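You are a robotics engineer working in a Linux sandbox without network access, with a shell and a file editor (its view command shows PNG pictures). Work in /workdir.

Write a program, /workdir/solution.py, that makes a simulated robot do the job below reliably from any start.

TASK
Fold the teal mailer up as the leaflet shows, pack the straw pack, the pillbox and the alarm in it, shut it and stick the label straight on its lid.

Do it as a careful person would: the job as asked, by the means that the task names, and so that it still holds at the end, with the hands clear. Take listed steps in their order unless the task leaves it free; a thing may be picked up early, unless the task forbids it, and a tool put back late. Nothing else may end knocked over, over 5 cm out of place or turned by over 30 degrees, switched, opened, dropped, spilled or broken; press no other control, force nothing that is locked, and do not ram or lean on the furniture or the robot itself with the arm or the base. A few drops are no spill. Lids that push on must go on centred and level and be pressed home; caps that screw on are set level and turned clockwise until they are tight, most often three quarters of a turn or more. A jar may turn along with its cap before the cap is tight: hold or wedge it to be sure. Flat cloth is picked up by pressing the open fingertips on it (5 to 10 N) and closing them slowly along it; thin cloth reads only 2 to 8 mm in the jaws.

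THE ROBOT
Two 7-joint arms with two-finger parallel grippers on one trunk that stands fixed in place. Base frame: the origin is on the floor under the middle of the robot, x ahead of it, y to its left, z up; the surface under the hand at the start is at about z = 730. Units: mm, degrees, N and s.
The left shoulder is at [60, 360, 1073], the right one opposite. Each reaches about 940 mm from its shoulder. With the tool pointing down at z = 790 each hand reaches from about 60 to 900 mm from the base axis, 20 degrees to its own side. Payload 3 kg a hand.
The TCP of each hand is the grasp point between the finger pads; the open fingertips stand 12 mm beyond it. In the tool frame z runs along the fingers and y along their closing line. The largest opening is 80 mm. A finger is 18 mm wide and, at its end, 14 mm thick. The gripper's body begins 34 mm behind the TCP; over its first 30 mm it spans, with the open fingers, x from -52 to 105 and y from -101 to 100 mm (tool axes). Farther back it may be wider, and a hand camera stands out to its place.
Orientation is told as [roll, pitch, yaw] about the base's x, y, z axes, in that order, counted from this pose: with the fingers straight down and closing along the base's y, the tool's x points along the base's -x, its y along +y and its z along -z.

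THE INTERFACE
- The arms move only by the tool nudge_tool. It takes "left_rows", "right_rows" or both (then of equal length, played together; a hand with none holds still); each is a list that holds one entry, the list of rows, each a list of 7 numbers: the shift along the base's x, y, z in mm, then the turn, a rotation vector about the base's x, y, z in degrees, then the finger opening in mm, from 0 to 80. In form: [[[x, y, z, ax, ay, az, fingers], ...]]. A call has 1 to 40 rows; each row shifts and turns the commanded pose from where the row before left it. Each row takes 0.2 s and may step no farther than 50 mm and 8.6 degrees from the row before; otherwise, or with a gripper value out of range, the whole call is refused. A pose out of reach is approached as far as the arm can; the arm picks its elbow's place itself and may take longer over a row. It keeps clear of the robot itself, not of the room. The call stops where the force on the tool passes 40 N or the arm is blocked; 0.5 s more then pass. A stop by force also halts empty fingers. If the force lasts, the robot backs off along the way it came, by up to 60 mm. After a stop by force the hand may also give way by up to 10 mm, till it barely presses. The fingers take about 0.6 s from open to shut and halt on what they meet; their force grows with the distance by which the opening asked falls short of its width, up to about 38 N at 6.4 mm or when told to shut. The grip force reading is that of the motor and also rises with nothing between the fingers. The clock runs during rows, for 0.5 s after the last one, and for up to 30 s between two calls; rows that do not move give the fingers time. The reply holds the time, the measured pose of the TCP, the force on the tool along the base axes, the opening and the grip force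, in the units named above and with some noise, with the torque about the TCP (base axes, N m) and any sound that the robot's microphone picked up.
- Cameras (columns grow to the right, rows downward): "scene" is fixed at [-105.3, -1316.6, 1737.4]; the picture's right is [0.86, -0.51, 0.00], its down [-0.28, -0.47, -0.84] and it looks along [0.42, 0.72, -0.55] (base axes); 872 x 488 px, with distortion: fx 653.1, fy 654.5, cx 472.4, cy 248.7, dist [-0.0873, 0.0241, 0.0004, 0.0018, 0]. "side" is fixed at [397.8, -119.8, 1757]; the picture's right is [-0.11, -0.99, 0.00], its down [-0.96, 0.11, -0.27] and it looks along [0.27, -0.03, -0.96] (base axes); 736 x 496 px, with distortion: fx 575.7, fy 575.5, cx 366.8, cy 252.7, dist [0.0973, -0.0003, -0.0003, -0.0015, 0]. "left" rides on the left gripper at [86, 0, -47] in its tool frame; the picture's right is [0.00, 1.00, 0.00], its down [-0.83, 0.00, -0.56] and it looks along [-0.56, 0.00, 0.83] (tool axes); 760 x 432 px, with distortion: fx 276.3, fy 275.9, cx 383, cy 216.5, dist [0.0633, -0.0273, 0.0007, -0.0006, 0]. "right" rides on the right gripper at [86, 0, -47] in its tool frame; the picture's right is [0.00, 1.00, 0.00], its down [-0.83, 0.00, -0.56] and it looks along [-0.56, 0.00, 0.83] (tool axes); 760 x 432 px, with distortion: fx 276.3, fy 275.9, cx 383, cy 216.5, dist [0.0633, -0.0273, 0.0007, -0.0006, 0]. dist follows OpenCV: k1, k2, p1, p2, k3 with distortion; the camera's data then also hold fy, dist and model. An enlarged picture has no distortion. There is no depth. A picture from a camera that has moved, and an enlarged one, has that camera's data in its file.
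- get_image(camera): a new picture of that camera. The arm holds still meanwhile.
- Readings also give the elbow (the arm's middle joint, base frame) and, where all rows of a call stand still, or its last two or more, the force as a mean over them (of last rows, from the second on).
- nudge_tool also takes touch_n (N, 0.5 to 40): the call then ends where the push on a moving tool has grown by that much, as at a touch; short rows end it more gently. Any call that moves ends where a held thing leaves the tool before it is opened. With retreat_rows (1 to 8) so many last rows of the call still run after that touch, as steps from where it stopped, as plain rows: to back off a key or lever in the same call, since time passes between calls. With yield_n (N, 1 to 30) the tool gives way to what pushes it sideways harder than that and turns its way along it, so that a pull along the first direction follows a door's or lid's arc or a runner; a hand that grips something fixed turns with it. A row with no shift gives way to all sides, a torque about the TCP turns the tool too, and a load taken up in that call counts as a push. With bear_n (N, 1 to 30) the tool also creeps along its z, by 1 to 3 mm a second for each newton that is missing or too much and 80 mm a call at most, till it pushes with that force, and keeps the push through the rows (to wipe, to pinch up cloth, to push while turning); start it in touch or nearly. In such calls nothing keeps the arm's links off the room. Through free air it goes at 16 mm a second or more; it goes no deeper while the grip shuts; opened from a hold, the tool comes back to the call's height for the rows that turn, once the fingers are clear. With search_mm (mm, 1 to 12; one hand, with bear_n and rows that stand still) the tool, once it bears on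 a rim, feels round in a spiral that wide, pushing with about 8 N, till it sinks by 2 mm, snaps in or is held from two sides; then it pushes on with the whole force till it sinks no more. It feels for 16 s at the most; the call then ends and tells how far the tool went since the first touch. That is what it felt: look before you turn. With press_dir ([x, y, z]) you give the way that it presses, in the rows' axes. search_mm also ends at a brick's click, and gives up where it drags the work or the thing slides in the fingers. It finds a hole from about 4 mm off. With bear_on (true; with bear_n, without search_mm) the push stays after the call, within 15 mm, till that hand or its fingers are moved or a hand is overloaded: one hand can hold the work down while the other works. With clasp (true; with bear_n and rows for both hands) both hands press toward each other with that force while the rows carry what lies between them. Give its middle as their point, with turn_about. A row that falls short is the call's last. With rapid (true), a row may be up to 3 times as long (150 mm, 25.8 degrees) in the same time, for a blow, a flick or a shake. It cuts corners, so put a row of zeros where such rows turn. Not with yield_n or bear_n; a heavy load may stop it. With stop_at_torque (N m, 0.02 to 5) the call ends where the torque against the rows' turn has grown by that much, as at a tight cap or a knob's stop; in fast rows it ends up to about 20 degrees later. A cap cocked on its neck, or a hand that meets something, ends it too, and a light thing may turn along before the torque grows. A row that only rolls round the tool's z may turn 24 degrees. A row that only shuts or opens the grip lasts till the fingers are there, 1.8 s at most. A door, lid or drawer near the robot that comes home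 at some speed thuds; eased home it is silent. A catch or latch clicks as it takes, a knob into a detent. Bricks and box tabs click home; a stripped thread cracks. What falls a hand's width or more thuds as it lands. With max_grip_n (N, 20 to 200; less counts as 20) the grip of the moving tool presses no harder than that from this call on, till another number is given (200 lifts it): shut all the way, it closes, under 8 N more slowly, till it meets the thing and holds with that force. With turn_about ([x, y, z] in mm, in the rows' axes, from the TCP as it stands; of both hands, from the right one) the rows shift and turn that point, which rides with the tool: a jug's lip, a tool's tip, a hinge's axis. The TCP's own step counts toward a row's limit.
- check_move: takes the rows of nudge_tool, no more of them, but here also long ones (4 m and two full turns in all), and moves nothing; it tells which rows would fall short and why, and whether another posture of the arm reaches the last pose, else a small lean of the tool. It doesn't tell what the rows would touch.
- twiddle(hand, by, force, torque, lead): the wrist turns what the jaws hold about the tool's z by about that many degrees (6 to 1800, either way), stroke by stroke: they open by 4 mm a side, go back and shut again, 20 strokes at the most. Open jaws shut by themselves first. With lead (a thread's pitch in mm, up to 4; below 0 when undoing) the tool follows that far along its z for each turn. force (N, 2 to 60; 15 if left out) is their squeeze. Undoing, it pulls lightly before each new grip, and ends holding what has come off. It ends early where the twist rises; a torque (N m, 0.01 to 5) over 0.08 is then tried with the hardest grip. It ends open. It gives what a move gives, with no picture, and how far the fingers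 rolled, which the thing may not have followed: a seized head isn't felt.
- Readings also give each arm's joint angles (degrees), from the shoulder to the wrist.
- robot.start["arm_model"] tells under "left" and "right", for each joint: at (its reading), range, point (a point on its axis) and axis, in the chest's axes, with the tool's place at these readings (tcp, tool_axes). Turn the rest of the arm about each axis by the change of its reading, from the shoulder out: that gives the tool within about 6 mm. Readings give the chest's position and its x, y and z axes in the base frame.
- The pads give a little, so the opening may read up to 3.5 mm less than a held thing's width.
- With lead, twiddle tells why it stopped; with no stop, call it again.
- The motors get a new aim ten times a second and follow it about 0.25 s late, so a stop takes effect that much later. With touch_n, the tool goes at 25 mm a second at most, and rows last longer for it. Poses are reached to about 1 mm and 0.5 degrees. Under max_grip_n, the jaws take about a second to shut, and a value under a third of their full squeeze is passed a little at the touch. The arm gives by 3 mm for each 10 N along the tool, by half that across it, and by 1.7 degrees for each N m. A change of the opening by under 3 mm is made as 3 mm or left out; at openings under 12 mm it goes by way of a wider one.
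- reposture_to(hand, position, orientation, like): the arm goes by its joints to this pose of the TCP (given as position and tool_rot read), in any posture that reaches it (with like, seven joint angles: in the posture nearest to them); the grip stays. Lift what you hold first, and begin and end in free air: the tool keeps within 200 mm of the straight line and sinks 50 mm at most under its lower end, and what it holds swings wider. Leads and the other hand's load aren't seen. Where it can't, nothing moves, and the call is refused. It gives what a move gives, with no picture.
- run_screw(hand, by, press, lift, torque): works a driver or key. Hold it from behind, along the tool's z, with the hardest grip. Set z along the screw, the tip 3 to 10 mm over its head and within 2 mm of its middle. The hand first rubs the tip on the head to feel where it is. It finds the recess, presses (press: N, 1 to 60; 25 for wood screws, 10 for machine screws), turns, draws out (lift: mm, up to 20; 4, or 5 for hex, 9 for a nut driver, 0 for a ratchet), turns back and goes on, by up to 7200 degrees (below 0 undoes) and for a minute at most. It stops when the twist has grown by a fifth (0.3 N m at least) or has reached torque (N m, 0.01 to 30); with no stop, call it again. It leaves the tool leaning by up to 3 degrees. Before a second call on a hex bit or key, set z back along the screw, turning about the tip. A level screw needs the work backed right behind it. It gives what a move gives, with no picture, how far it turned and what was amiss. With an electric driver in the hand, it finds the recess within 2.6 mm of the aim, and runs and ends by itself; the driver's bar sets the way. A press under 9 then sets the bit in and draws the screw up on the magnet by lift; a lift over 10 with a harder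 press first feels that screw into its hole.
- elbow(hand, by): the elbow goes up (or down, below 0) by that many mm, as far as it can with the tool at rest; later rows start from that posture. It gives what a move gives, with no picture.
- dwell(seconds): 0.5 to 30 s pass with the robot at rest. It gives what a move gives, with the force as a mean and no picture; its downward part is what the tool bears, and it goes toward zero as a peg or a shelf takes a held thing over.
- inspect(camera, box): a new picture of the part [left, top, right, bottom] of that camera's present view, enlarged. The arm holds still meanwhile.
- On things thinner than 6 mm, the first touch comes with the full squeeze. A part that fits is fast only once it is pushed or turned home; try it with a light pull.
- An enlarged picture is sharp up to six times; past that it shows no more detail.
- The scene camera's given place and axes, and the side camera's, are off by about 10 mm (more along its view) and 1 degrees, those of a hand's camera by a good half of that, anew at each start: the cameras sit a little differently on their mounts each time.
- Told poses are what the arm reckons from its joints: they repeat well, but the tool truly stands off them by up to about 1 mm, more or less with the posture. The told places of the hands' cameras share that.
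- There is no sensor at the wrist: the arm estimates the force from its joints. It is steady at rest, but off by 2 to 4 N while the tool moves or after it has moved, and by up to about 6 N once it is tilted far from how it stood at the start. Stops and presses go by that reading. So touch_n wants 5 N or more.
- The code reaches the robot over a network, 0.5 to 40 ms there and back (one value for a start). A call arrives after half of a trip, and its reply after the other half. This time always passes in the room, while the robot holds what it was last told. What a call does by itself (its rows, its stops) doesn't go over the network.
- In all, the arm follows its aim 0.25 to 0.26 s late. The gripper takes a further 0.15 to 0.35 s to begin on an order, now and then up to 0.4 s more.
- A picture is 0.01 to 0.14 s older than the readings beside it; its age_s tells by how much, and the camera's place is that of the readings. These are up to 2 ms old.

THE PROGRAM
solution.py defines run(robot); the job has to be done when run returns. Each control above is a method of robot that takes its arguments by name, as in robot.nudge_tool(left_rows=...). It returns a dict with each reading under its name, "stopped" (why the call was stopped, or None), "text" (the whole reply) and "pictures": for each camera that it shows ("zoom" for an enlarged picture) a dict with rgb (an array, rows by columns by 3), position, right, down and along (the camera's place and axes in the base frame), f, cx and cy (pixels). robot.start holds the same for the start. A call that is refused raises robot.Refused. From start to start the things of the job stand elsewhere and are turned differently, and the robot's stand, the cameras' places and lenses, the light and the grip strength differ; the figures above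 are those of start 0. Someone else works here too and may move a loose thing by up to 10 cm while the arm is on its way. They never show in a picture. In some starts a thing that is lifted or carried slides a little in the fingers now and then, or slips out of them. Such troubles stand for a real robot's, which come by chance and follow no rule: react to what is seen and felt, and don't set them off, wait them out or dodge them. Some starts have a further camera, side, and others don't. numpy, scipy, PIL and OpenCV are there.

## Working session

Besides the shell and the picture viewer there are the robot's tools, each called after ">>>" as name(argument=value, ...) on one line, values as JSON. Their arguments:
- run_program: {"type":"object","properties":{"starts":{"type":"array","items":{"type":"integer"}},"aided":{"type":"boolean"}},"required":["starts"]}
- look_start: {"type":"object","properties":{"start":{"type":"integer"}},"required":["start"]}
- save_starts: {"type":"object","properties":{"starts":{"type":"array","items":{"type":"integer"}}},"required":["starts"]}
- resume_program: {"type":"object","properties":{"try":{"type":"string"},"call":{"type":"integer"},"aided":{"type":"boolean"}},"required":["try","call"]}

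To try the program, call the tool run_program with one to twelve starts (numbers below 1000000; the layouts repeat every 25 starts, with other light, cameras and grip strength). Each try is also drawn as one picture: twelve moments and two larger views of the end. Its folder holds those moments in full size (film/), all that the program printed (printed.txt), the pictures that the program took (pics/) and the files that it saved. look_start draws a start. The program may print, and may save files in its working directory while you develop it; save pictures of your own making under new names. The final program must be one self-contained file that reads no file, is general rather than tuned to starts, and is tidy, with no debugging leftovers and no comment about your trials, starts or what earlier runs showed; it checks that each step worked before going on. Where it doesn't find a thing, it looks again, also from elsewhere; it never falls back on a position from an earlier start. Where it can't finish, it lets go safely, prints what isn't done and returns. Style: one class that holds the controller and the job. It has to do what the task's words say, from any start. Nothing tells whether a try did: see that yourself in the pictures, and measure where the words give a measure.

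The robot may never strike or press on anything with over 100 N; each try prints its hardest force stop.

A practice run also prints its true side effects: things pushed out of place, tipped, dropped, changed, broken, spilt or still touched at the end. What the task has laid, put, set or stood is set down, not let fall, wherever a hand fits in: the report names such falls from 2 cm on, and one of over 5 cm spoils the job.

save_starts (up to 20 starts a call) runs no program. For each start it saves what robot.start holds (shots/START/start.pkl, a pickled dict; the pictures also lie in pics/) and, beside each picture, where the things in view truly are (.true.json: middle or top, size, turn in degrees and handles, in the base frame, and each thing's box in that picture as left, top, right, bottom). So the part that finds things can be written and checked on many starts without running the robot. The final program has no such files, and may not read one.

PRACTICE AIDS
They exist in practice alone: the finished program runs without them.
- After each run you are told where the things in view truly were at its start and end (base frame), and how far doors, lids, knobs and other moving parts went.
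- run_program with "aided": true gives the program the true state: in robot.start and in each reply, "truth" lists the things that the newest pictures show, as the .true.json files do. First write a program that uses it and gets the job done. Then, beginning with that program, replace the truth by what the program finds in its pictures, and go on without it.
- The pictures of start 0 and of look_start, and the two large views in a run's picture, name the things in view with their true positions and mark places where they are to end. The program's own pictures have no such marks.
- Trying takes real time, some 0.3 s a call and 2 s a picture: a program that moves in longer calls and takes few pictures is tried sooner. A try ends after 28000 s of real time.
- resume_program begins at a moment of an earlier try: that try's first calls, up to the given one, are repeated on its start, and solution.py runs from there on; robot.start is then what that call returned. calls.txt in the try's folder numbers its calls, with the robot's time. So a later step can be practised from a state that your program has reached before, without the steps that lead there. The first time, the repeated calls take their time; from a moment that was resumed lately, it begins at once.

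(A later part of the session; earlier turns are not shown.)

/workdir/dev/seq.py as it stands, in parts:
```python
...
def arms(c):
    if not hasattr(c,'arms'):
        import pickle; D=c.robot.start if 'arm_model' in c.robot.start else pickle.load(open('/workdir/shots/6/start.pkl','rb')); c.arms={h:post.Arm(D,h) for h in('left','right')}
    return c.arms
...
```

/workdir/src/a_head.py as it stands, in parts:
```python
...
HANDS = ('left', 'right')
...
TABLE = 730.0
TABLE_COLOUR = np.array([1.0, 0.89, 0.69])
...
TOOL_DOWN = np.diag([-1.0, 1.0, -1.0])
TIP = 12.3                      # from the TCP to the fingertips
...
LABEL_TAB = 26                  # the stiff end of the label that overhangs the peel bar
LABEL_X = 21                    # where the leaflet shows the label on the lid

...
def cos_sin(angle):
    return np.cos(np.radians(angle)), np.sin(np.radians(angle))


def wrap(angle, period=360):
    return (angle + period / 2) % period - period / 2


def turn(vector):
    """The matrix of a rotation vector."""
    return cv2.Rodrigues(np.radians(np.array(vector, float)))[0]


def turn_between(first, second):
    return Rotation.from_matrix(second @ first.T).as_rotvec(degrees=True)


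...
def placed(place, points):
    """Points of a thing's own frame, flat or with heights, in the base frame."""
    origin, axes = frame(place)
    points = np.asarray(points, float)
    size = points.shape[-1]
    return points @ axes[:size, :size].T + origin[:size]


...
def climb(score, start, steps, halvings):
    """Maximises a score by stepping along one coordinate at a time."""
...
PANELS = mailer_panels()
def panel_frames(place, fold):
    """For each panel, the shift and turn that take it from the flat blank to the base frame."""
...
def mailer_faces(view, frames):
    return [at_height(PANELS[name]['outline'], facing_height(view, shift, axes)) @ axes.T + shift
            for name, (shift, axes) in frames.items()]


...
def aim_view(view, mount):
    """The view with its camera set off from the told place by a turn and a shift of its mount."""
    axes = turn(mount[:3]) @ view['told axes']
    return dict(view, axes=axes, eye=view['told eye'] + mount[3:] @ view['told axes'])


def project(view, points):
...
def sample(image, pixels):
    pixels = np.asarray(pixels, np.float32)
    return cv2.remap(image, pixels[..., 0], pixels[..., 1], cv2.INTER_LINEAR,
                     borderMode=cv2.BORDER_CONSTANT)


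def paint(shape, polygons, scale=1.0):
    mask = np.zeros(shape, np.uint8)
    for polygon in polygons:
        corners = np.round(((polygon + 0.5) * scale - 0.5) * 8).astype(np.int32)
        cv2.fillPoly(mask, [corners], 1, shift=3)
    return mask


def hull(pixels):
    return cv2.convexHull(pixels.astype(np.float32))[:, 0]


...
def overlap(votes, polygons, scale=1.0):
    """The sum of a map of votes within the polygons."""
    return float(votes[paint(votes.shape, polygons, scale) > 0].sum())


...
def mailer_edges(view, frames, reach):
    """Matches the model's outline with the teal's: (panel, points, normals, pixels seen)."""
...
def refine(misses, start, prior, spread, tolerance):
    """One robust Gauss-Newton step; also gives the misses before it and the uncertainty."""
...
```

```bash
cd /workdir; cat > src/b_arm.py <<'E'


# ---------------------------------------------------------------------------- hands and arms

def tool(camera, lean=0.0, toward=0.0):
    """Tool axes by headings: the camera's side of the hand, and where the hand leans."""
    cos, sin = cos_sin(toward)
    return turn([-lean * sin, lean * cos, 0]) @ turn([0, 0, camera - 180]) @ TOOL_DOWN


def leaning(right, forward, camera=-90):
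    """Tool axes for a hand that leans to the right and toward the front wall."""
    return tool(camera, np.hypot(right, forward), np.degrees(np.arctan2(-forward, right)))


def pose(point, axes, jaws, on=(0, 0, TIP)):
    """The pose that puts a point on the tool, by default the tip, at a point."""
    return np.array(point, float) - axes @ on, axes, jaws


def finger_corners(jaws, sign):
    return np.array([(side * x, sign * (jaws / 2 + y), z) for side in (1, -1) for x, y, z in (
        (9, 0, TIP), (9, 14, TIP), (10.5, 26, -24), (10.5, 26, -40), (10.5, 11, -40), (9, 0, -8))])


HAND_BODY = [np.array([(a * x, b * y, z) for a in (1, -1) for b in (1, -1)
                       for x, y, z in ((15, 95, -34), (22, 101, -48), (22, 101, -112))]),
             np.array([(x, y, z) for x in (-29, -52) for y in (-14, 14) for z in (-45, -90)]),
             np.array([(x, y, z) for y in (-17, 17) for x, z in (
                 (101, -43), (75, -60), (114, -66), (90, -88), (28, -104))])]


def lowest_corner(axes, jaws):
    """The point of the fingertips that meets a level surface first."""
    corners = np.array([(x, y, TIP) for x in (-9, 9) for y in (-jaws / 2 - 14, jaws / 2 + 14)])
    heights = corners @ axes[2]
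    return corners[heights < heights.min() + 0.3].mean(0)


def arm_model(start, hand):
    told = start['arm_model'][hand]
    chest, chest_axes = np.array(start['chest position']), np.array(start['chest axes'])
    axes = np.array(told['axis']) @ chest_axes
    axes /= np.linalg.norm(axes, axis=1, keepdims=True)
    tool_axes = Rotation.from_matrix((np.array(told['tool_axes']) @ chest_axes).T).as_matrix()
    return dict(at=np.array(told['at']), range=np.array(told['range']), axes=axes,
                cross=np.array([np.cross(np.eye(3), axis) for axis in axes]),
                points=chest + np.array(told['point']) @ chest_axes, tool=tool_axes,
                tcp=chest + np.array(told['tcp']) @ chest_axes, sign=1 if hand == 'right' else -1)


def forward(arm, postures):
    """For rows of joint angles: the joints' points and axes, the TCP and the tool's axes."""
    spin, shift = np.tile(np.eye(3), (len(postures), 1, 1)), np.zeros((len(postures), 3))
    points, axes = [], []
    for j, cross in enumerate(arm['cross']):
        cos, sin = cos_sin((postures[:, j] - arm['at'][j])[:, None, None])
        points.append(spin @ arm['points'][j] + shift)
        axes.append(spin @ arm['axes'][j])
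        spin = spin @ (np.eye(3) + sin * cross + (1 - cos) * (cross @ cross))
        shift = points[-1] - spin @ arm['points'][j]
    return np.stack(points, 1), np.stack(axes, 1), spin @ arm['tcp'] + shift, spin @ arm['tool']


def step_toward(arm, postures, tcp, tool_axes):
    """The smallest change of the joints toward a pose, as the arm's own controller makes it."""
    points, axes, now, spin = forward(arm, postures)
    error = np.c_[(tcp - now) / 300,
                  Rotation.from_matrix(tool_axes @ spin.transpose(0, 2, 1)).as_rotvec()]
    rates = np.concatenate([np.cross(axes, now[:, None] - points) / 300, axes], 2)
    gram = rates.transpose(0, 2, 1) @ rates + 1e-5 * np.eye(6)
    change = np.degrees(rates @ np.linalg.solve(gram, error[..., None]))[..., 0]
    return postures + np.clip(change, -20, 20)


def follow(arm, postures, path):
    """The postures that the arm passes on a path, for several that share its first pose."""
    _, _, tcps, spins = forward(arm, postures[:1])
    start, start_axes, passed = tcps[0], spins[0], [postures]
    for tcp, axes, _ in path:
        swing = turn_between(start_axes, axes)
        count = int(max(np.linalg.norm(tcp - start) / 12, np.linalg.norm(swing) / 2)) + 1
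        for i in range(1, count + 1):
            postures = step_toward(arm, postures, start + (tcp - start) * i / count,
                                   turn(swing * i / count) @ start_axes)
            if i % 4 == 0 or i == count:
                passed.append(postures)
        start, start_axes = tcp, axes
    return np.array(passed)


def postures_for(arm, tcp, axes, near, count=60):
    """Postures that reach a pose, found from a given one and from others spread over the range."""
    low, high = arm['range'].T
    postures = np.random.default_rng(0).uniform(0, 1, (count, 7))
    postures = low + (high - low) * (0.5 + (postures - 0.5) * [0.6, 0.4, 0.5, 0.5, 0.8, 0.5, 0.8])
    postures[:, 1] += 30
    postures[0] = near
    for _ in range(40):
        postures = np.clip(step_toward(arm, postures, tcp, axes), low + 1, high - 1)
    _, _, tcps, spins = forward(arm, postures)
    return postures[(np.linalg.norm(tcps - tcp, axis=1) < 1) & (np.abs(spins - axes).max((1, 2)) < 0.01)]


def joint_room(arm, postures):
    return np.minimum(postures - arm['range'][:, 0], arm['range'][:, 1] - postures).min(-1)


def elbow_swings(arm, posture):
    """The postures that the arm reaches from this one while the tool stays where it is."""
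    _, _, tcp, spin = forward(arm, posture[None])
    found = [posture]
    for sign in (1, -1):
        now, way = posture[None], sign * np.array([-1.0, 0, 1, 0, 0, 0, 0])
        for i in range(1, 41):
            points, axes, _, _ = forward(arm, now)
            free = np.linalg.svd(np.c_[np.cross(axes[0], tcp - points[0]) / 300, axes[0]].T)[2][-1]
            way = free * np.sign(free @ way)
            now = step_toward(arm, now + 4 * way, tcp[0], spin[0])
            if joint_room(arm, now)[0] < 8:
                break
            if i % 3 == 0:
                found.append(step_toward(arm, now, tcp[0], spin[0])[0])
    return np.array(found)


BALL_RADII = np.array([75, 60, 60, 38, 40, 50, 52, 52, 48, 50, 47])


def arm_balls(arm, postures):
    """Middles of the balls that stand for the arm, from the elbow to the hand."""
    points, axes, tcp, spin = forward(arm, postures.reshape(-1, 7))
    wrist, along, bulge = points[:, 4], arm['sign'] * axes[:, 4], arm['sign'] * axes[:, 5]
    balls = [points[:, 3]]
    balls += [wrist - back * along + out * bulge for back, out in (
        (300, 0), (230, 0), (150, 62), (80, 78), (0, 88), (0, 40), (0, -10))]
    balls += [tcp - back * spin[:, :, 2] for back in (247, 182, 117)]
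    return np.stack(balls, 1).reshape(*postures.shape[:-1], len(BALL_RADII), 3)


def arm_gap(first, second):
    """The narrowest gap between the balls of two arms."""
    apart = np.linalg.norm(first[..., :, None, :] - second[..., None, :, :], axis=-1)
    return (apart - BALL_RADII[:, None] - BALL_RADII).min((-1, -2))
E
cat > src/f_see.py <<'E'

    # ------------------------------------------------------------------------ seeing

    def picture(self, hand):
        """A new view from a hand's camera, its colours balanced on the table's."""
        shot = self.robot.get_image(camera=hand)['pictures'][hand]
        rgb = shot['rgb'].astype(np.float32)
        if hand not in self.gains:
            card = (rgb[..., 1] - rgb[..., 0] > 0.2 * (rgb[..., 1] + rgb[..., 0] + 10)).astype(np.uint8)
            card = cv2.morphologyEx(card, cv2.MORPH_OPEN, np.ones((21, 21)))
            around = cv2.dilate(card, np.ones((35, 35))) > cv2.dilate(card, np.ones((13, 13)))
            if around.sum() > 2000:
                colour = np.median(rgb[around], 0)
                self.gains[hand] = (140 * TABLE_COLOUR / colour).astype(np.float32)
        rgb *= self.gains.get(hand, 1)
        green = rgb[..., 1] - rgb[..., 0]
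        teal = cv2.GaussianBlur(green - 0.14 * (rgb[..., 1] + rgb[..., 0]), (0, 0), 0.8) > 1.5
        view = {'hand': hand, 'rgb': rgb, 'green': green, 'teal': teal.astype(np.uint8),
                'told eye': np.array(shot['position']),
                'told axes': np.array([shot['right'], shot['down'], shot['along']]),
                'focal': np.array([shot['f'], shot.get('fy', shot['f'])]),
                'centre': np.array([shot['cx'], shot['cy']]), 'dist': shot.get('dist', np.zeros(5))}
        view = aim_view(view, self.mounts[hand])
        view['free'] = self.unhidden(view)
        return view

    def unhidden(self, view):
        """The part of a view that the robot's own fingers and its other arm leave free."""
        solids = []
        for hand in HANDS:
            tcp, axes, jaws = self.measured(hand)
            parts = [finger_corners(jaws, 1), finger_corners(jaws, -1)]
            if hand != view['hand']:
                parts += HAND_BODY
                corners = np.vstack([np.eye(3), -np.eye(3), 0.58 * (np.indices((2, 2, 2)).reshape(3, -1).T * 2 - 1)])
                balls = arm_balls(self.arms[hand], self.joints(hand))
                solids += [ball + 1.2 * radius * corners for ball, radius in zip(balls, BALL_RADII)]
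            solids += [tcp + part @ axes.T for part in parts]
        depths = [(solid - view['eye']) @ view['axes'][2] for solid in solids]
        hidden = paint(view['teal'].shape, [hull(project(view, solid))
                                            for solid, depth in zip(solids, depths) if depth.min() > 10])
        return 1 - cv2.dilate(hidden, np.ones((15, 15)))

    def search_mailer(self, views, places, hinges):
        """Roughly fits the place, from several guesses, and some hinges to the teal in the views."""
        votes = [cv2.resize((2.0 * view['teal'] - 1).astype(np.float32) * view['free'], None,
                            fx=0.5, fy=0.5, interpolation=cv2.INTER_AREA) for view in views]
        expected = np.array([self.fold[name] for name in hinges])

        def score(values):
            frames = panel_frames(values[:3], {**self.fold, **dict(zip(hinges, values[3:]))})
            covered = sum(overlap(vote, [project(view, face) for face in mailer_faces(view, frames)], 0.5)
                          for view, vote in zip(views, votes))
            return covered - 0.5 * np.abs(values[3:] - expected).sum()

        found = [climb(lambda place: score(np.r_[place, expected]), place, (16, 16, 8), 1)
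                 for place in places]
        values = np.r_[max(found, key=lambda pair: pair[1])[0], expected]
        for _ in range(2):
            for move in np.eye(len(values))[3:]:
                values = max((values + move * (angle - values @ move)
                              for angle in (values @ move, *range(-100, 171, 15))), key=score)
            values, _ = climb(score, values, [4, 4, 2] + [8] * len(hinges), 1)
        self.place = values[:3]
        self.fold.update(zip(hinges, values[3:]))

    def fit_mailer(self, views, calibrate=False):
        """Fits the model's outline to the views; gives the share of it that they bear out."""
        hinges = sorted(self.bent)
        prior = np.r_[self.place, [self.fold[name] for name in hinges]]
        spread = np.r_[20, 20, 10, np.full(len(hinges), 4.0)]
        values = prior.copy()
        if calibrate:
            values = np.r_[values, self.mounts['left'], self.mounts['right']]
            prior, spread = np.r_[prior, np.zeros(12)], np.r_[spread, np.tile([1, 1, 1, 6, 6, 6], 2)]

        def state(values):
            mounts = dict(zip(HANDS, values[-12:].reshape(2, 6))) if calibrate else self.mounts
            frames = panel_frames(values[:3], {**self.fold, **dict(zip(hinges, values[3:]))})
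            return mounts, frames, [aim_view(view, mounts[view['hand']]) for view in views]

        def misses(values):
            _, frames, aimed = state(values)
            return np.concatenate([np.zeros(0)] + [
                np.sum((project(view, points @ frames[name][1].T + frames[name][0]) - seen) * normals, 1)
                for view, (found, _) in zip(aimed, edges) for name, points, normals, seen in found])

        for reach in (16, 12, 8, 8, 5, 3, 3, 3) if calibrate else (8, 5, 3, 3, 3):
            _, frames, aimed = state(values)
            edges = [mailer_edges(view, frames, reach) for view in aimed]
            values, miss, doubt = refine(misses, values, prior, spread, reach * 0.6)
        self.mounts = state(values)[0]
        self.place = np.r_[values[:2], wrap(values[2])]
        self.fold.update(zip(hinges, values[3:]))
        self.doubt = doubt[:3]
        self.rms = np.median(np.abs(miss))
        return (np.abs(miss) < 1.5).sum() / max(80, sum(expected for _, expected in edges))

    def plan_view(self, views, z, maps):
        """The maps of the views, laid on a level plane over PLAN and averaged; NaN where unseen."""
        total, weight = 0, 0
        for view, image in zip(views, maps):
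            pixels = project(aim_view(view, self.mounts[view['hand']]), np.dstack([PLAN, np.full(PLAN.shape[:2], z)]))
            free = sample(view['free'].astype(np.float32), pixels) > 0.99
            total, weight = total + sample(image.astype(np.float32), pixels) * free, weight + free
        return np.where(weight > 0, total / np.maximum(weight, 1), np.nan)

    def find_blank(self, views):
        """Finds the flat blank anywhere on the table."""
        teal = (self.plan_view(views, TABLE, [view['teal'] for view in views]) > 0.5).astype(np.uint8)
        depth = cv2.distanceTransform(cv2.morphologyEx(teal, cv2.MORPH_CLOSE, np.ones((3, 3))), cv2.DIST_L2, 5)
        middle = PLAN[np.unravel_index(depth.argmax(), depth.shape)]
        self.search_mailer(views, [(*placed((*middle, yaw), (0, -20)), yaw) for yaw in range(0, 360, 30)], [])
E
cat >> src/a_head.py <<'E'
E
python - <<'E'
import re
p='/workdir/src/a_head.py'; s=open(p).read()
s=s.replace("""LABEL_X = 21 ""","""PLAN_STEP = 4
PLAN = np.dstack(np.meshgrid(np.arange(200.0, 1100, PLAN_STEP), np.arange(-700.0, 750, PLAN_STEP), indexing='ij'))
LABEL_X = 21 """)
open(p,'w').write(s)
E
cat > src/e_move.py <<'E'


class MailerJob:
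    """The controller of both arms, and the job that it does."""

    def __init__(self, robot):
        self.robot = robot
        self.reading = robot.start
        self.arms = {hand: arm_model(robot.start, hand) for hand in HANDS}
        self.aim = {hand: self.measured(hand) for hand in HANDS}
        self.mounts = {hand: np.zeros(6) for hand in HANDS}
        self.gains = {}
        self.place = np.array([0.0, 0.0, -90.0])
        self.fold = {name: 0.0 for name in PANELS if name != 'floor'}
        self.bent = set()

    # ------------------------------------------------------------------------ moving

    def measured(self, hand):
        axes = Rotation.from_euler('xyz', self.reading[f'{hand}_tool_rot'], degrees=True).as_matrix()
        jaws = float(np.clip(self.reading[f'{hand}_gripper_width'], 0, 80))
        return np.array(self.reading[f'{hand}_position'], float), axes @ TOOL_DOWN, jaws

    def joints(self, hand):
        return np.array(self.reading[f'{hand}_joint angles'], float)
E
cat > dev/build.py <<'E'
import glob
open('/workdir/main.py','w').write(''.join(open(f).read() for f in sorted(glob.glob('/workdir/src/[a-z]_*.py'))))
E
cat > dev/fake.py <<'E'
import sys,pickle,numpy as np,cv2,glob,time; sys.path.insert(0,'/workdir')
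exec(open('/workdir/dev/build.py').read())
import main; from main import *
np.set_printoptions(precision=1,suppress=True,linewidth=200)
class Fake:
    def __init__(s): s.start=pickle.load(open('/workdir/shots/6/start.pkl','rb'))
    def get_image(s,camera): return {'pictures':{camera:s.v['pic']}}
def job(): return MailerJob(Fake())
def view(j,v): j.robot.v=v; j.reading=v['r']; return j.picture(v['hand'])
def draw(j,v,extra=()):
    v=aim_view(v,j.mounts[v['hand']]); im=np.clip(v['rgb'][:,:,::-1]*(.6+.4*v['free'][...,None]),0,255).astype('u1').copy()
    for f in mailer_faces(v,panel_frames(j.place,j.fold)): cv2.polylines(im,[(project(v,f)*8).astype('i4')],True,(0,0,255),1,cv2.LINE_AA,3)
    for f in extra: cv2.polylines(im,[(f*8).astype('i4')],True,(0,255,255),1,cv2.LINE_AA,3)
    return im
def tile(ims,n,w=760):
    ims=[cv2.resize(i,(w,int(i.shape[0]*w/i.shape[1])),interpolation=cv2.INTER_AREA) for i in ims]
    while len(ims)%n: ims.append(ims[0]*0)
    cv2.imwrite('/workdir/pics/t.png',np.vstack([np.hstack(ims[i:i+n]) for i in range(0,len(ims),n)]))
E
cat > dev/t_cal.py <<'E'
from fake import *
ims=[]
for s in sorted(glob.glob('/workdir/runs/061_start*')):
    V=pickle.load(open(s+'/views.pkl','rb')); j=job(); t=V[0]['truth']['teal mailer']; T=np.array([*t['centre'][:2],t['yaw']]); t0=time.time()
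    vs=[view(j,v) for v in V[:2]]; j.find_blank(vs); e0=j.place-T; q0=j.fit_mailer(vs,True); e1=j.place-T
    vs+=[view(j,v) for v in V[2:4]]; q=j.fit_mailer(vs,True); e2=j.place-T; m={h:x.copy() for h,x in j.mounts.items()}
    vs+=[view(j,v) for v in V[4:6]]; q2=j.fit_mailer(vs,True); e3=j.place-T
    print(s[-3:],wrap(e0),'%.2f'%q0,wrap(e1),'%.2f'%q,wrap(e2),'%.2f %.2f'%(q2,j.rms),wrap(e3),j.doubt,j.mounts['left'],j.mounts['left']-m['left'],'%.1fs'%(time.time()-t0))
    pickle.dump((j.mounts,j.gains,j.place),open(s+'/cal.pkl','wb'))
    if s[-3:] in('100','122'): ims+=[draw(j,v) for v in vs[1:5]]
tile(ims,2)
E
cd dev; python t_cal.py
```

```text
100 [-9.  -0.3  0. ] 1.00 [-2.6 -1.6 -0.3] 1.00 [ 0.7 -0.1  0.1] 1.00 0.13 [ 0.3 -0.6 -0.1] [0.1 0.1 0. ] [ 0.4 -0.2  1.  -0.2  4.8 -3.4] [ 0.   0.1 -0.1  0.1  0.5  0.5] 4.0s
101 [ 7.  3. -1.] 1.00 [ 2.6  1.8 -0.5] 1.00 [-0.3  0.2 -0.3] 1.00 0.14 [-0.4  0.4 -0.1] [0.1 0.1 0. ] [-0.2  0.1  0.6 -6.3 -2.7  7.1] [-0.1 -0.1  0.2 -0.7 -0.2 -0.3] 4.0s
102 [6.  6.3 1. ] 1.00 [1.4 2.7 0.5] 1.00 [0.8 1.1 0.9] 1.00 0.19 [0.5 0.6 0.7] [0.1 0.1 0. ] [  0.3   0.1  -0.2  -6.4  -2.  -11.3] [ 0.   0.1 -0.2  0.3  0.4  1.1] 3.7s
103 [ 7. -7.  0.] 1.00 [ 3.2 -1.9  0.4] 1.00 [-0.6 -1.  -0.4] 1.00 0.20 [-0.8 -0.1  0.1] [0.1 0.1 0. ] [-0.7 -0.   0.1  3.7 -0.1  2.5] [-0.1 -0.2  0.5 -1.6 -1.  -0.7] 3.8s
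104 [0.  2.7 0. ] 1.00 [ 1.6  2.4 -0.2] 1.00 [0.3 0.9 0.3] 1.00 0.23 [-0.5  0.7 -0.1] [0.1 0.1 0. ] [-0.4 -0.  -0.1 -4.2 -0.9 -6. ] [ 0.   0.2 -0.3  0.4  0.5  1. ] 3.9s
105 [5.  1.3 0. ] 1.00 [1.1 0.7 0.1] 1.00 [ 0.9 -0.4 -0.3] 1.00 0.18 [0.5 1.  0.3] [0.1 0.1 0. ] [-0.5  0.1  0.1 -1.  -1.3 -0.5] [-0.  -0.3  0.5 -1.6 -1.6 -1. ] 4.0s
110 [0. 0. 0.] 1.00 [-2.5 -0.4  0.7] 0.99 [ 0.6 -1.3  0.1] 0.99 0.17 [ 0.7 -0.2  0.4] [0.1 0.1 0. ] [ 0.1  0.2 -0.2  1.   4.9 -2.5] [-0.1 -0.3  0.2 -1.4  0.2 -0.9] 3.9s
112 [-5.  -6.3 -1. ] 1.00 [-5.8 -1.9 -0.5] 1.00 [-0.1  1.7  0.3] 0.99 0.25 [-0.6  0.  -0. ] [0.1 0.2 0. ] [-0.1 -0.4  0.4  3.4  5.3  1.6] [-0.1  0.2 -0.4  1.1  2.1 -0.1] 3.6s
114 [-1. -7. -1.] 1.00 [-6.9 -0.5 -0.7] 1.00 [-1.3 -0.1 -0.5] 1.00 0.16 [-1.3  0.  -0.4] [0.1 0.1 0. ] [ 0.1 -0.2 -0.3  1.6  3.1  6.5] [-0.1 -0.   0.1  0.2  0.2 -0.3] 3.5s
116 [-2.3 -3.   0. ] 1.00 [-2.4  0.2 -0.1] 1.00 [-1.   0.2  0.1] 1.00 0.17 [-0.9  0.2  0. ] [0.1 0.1 0. ] [-0.1 -0.  -0.2  2.2  2.8  4.8] [-0.   0.  -0.   0.4  0.3 -0.1] 3.8s
120 [-6.  -5.3 -1. ] 1.00 [-0.7  0.2 -0.2] 1.00 [-0.6 -0.4 -0.3] 1.00 0.18 [-0.2  0.3  0. ] [0.1 0.1 0. ] [ 0.4 -0.6  0.7 -0.6  1.2 -0.2] [ 0.1 -0.1  0.3 -0.5 -1.1 -0.2] 3.9s
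122 [ 2. -9.  0.] 1.00 [ 0.8 -4.4 -0.7] 1.00 [-0.9 -1.4 -1. ] 1.00 0.23 [-0.6  0.2 -0.5] [0.1 0.2 0. ] [-0.3 -0.5  0.5  3.  -1.6  6.6] [-0.1 -0.1  0.3  0.7 -0.4 -1.3] 3.5s
```

```bash
cd /workdir; wc -l src/*.py dev/*.py
```

```text
  285 src/a_head.py
  144 src/b_arm.py
   25 src/e_move.py
  113 src/f_see.py
   30 dev/arm.py
    2 dev/build.py
   18 dev/fake.py
   13 dev/geo.py
   18 dev/lay.py
  118 dev/lib.py
   76 dev/model.py
    9 dev/mont.py
   10 dev/off.py
   18 dev/ortho.py
   19 dev/paths.py
   61 dev/post.py
  260 dev/seq.py
   10 dev/summ.py
   27 dev/t_arm.py
   11 dev/t_cal.py
   17 dev/t_ik.py
   20 dev/t_lab.py
   26 dev/t_post.py
   11 dev/t_roll.py
   10 dev/t_wing.py
   14 dev/tile.py
    7 dev/tr.py
 1372 total
```

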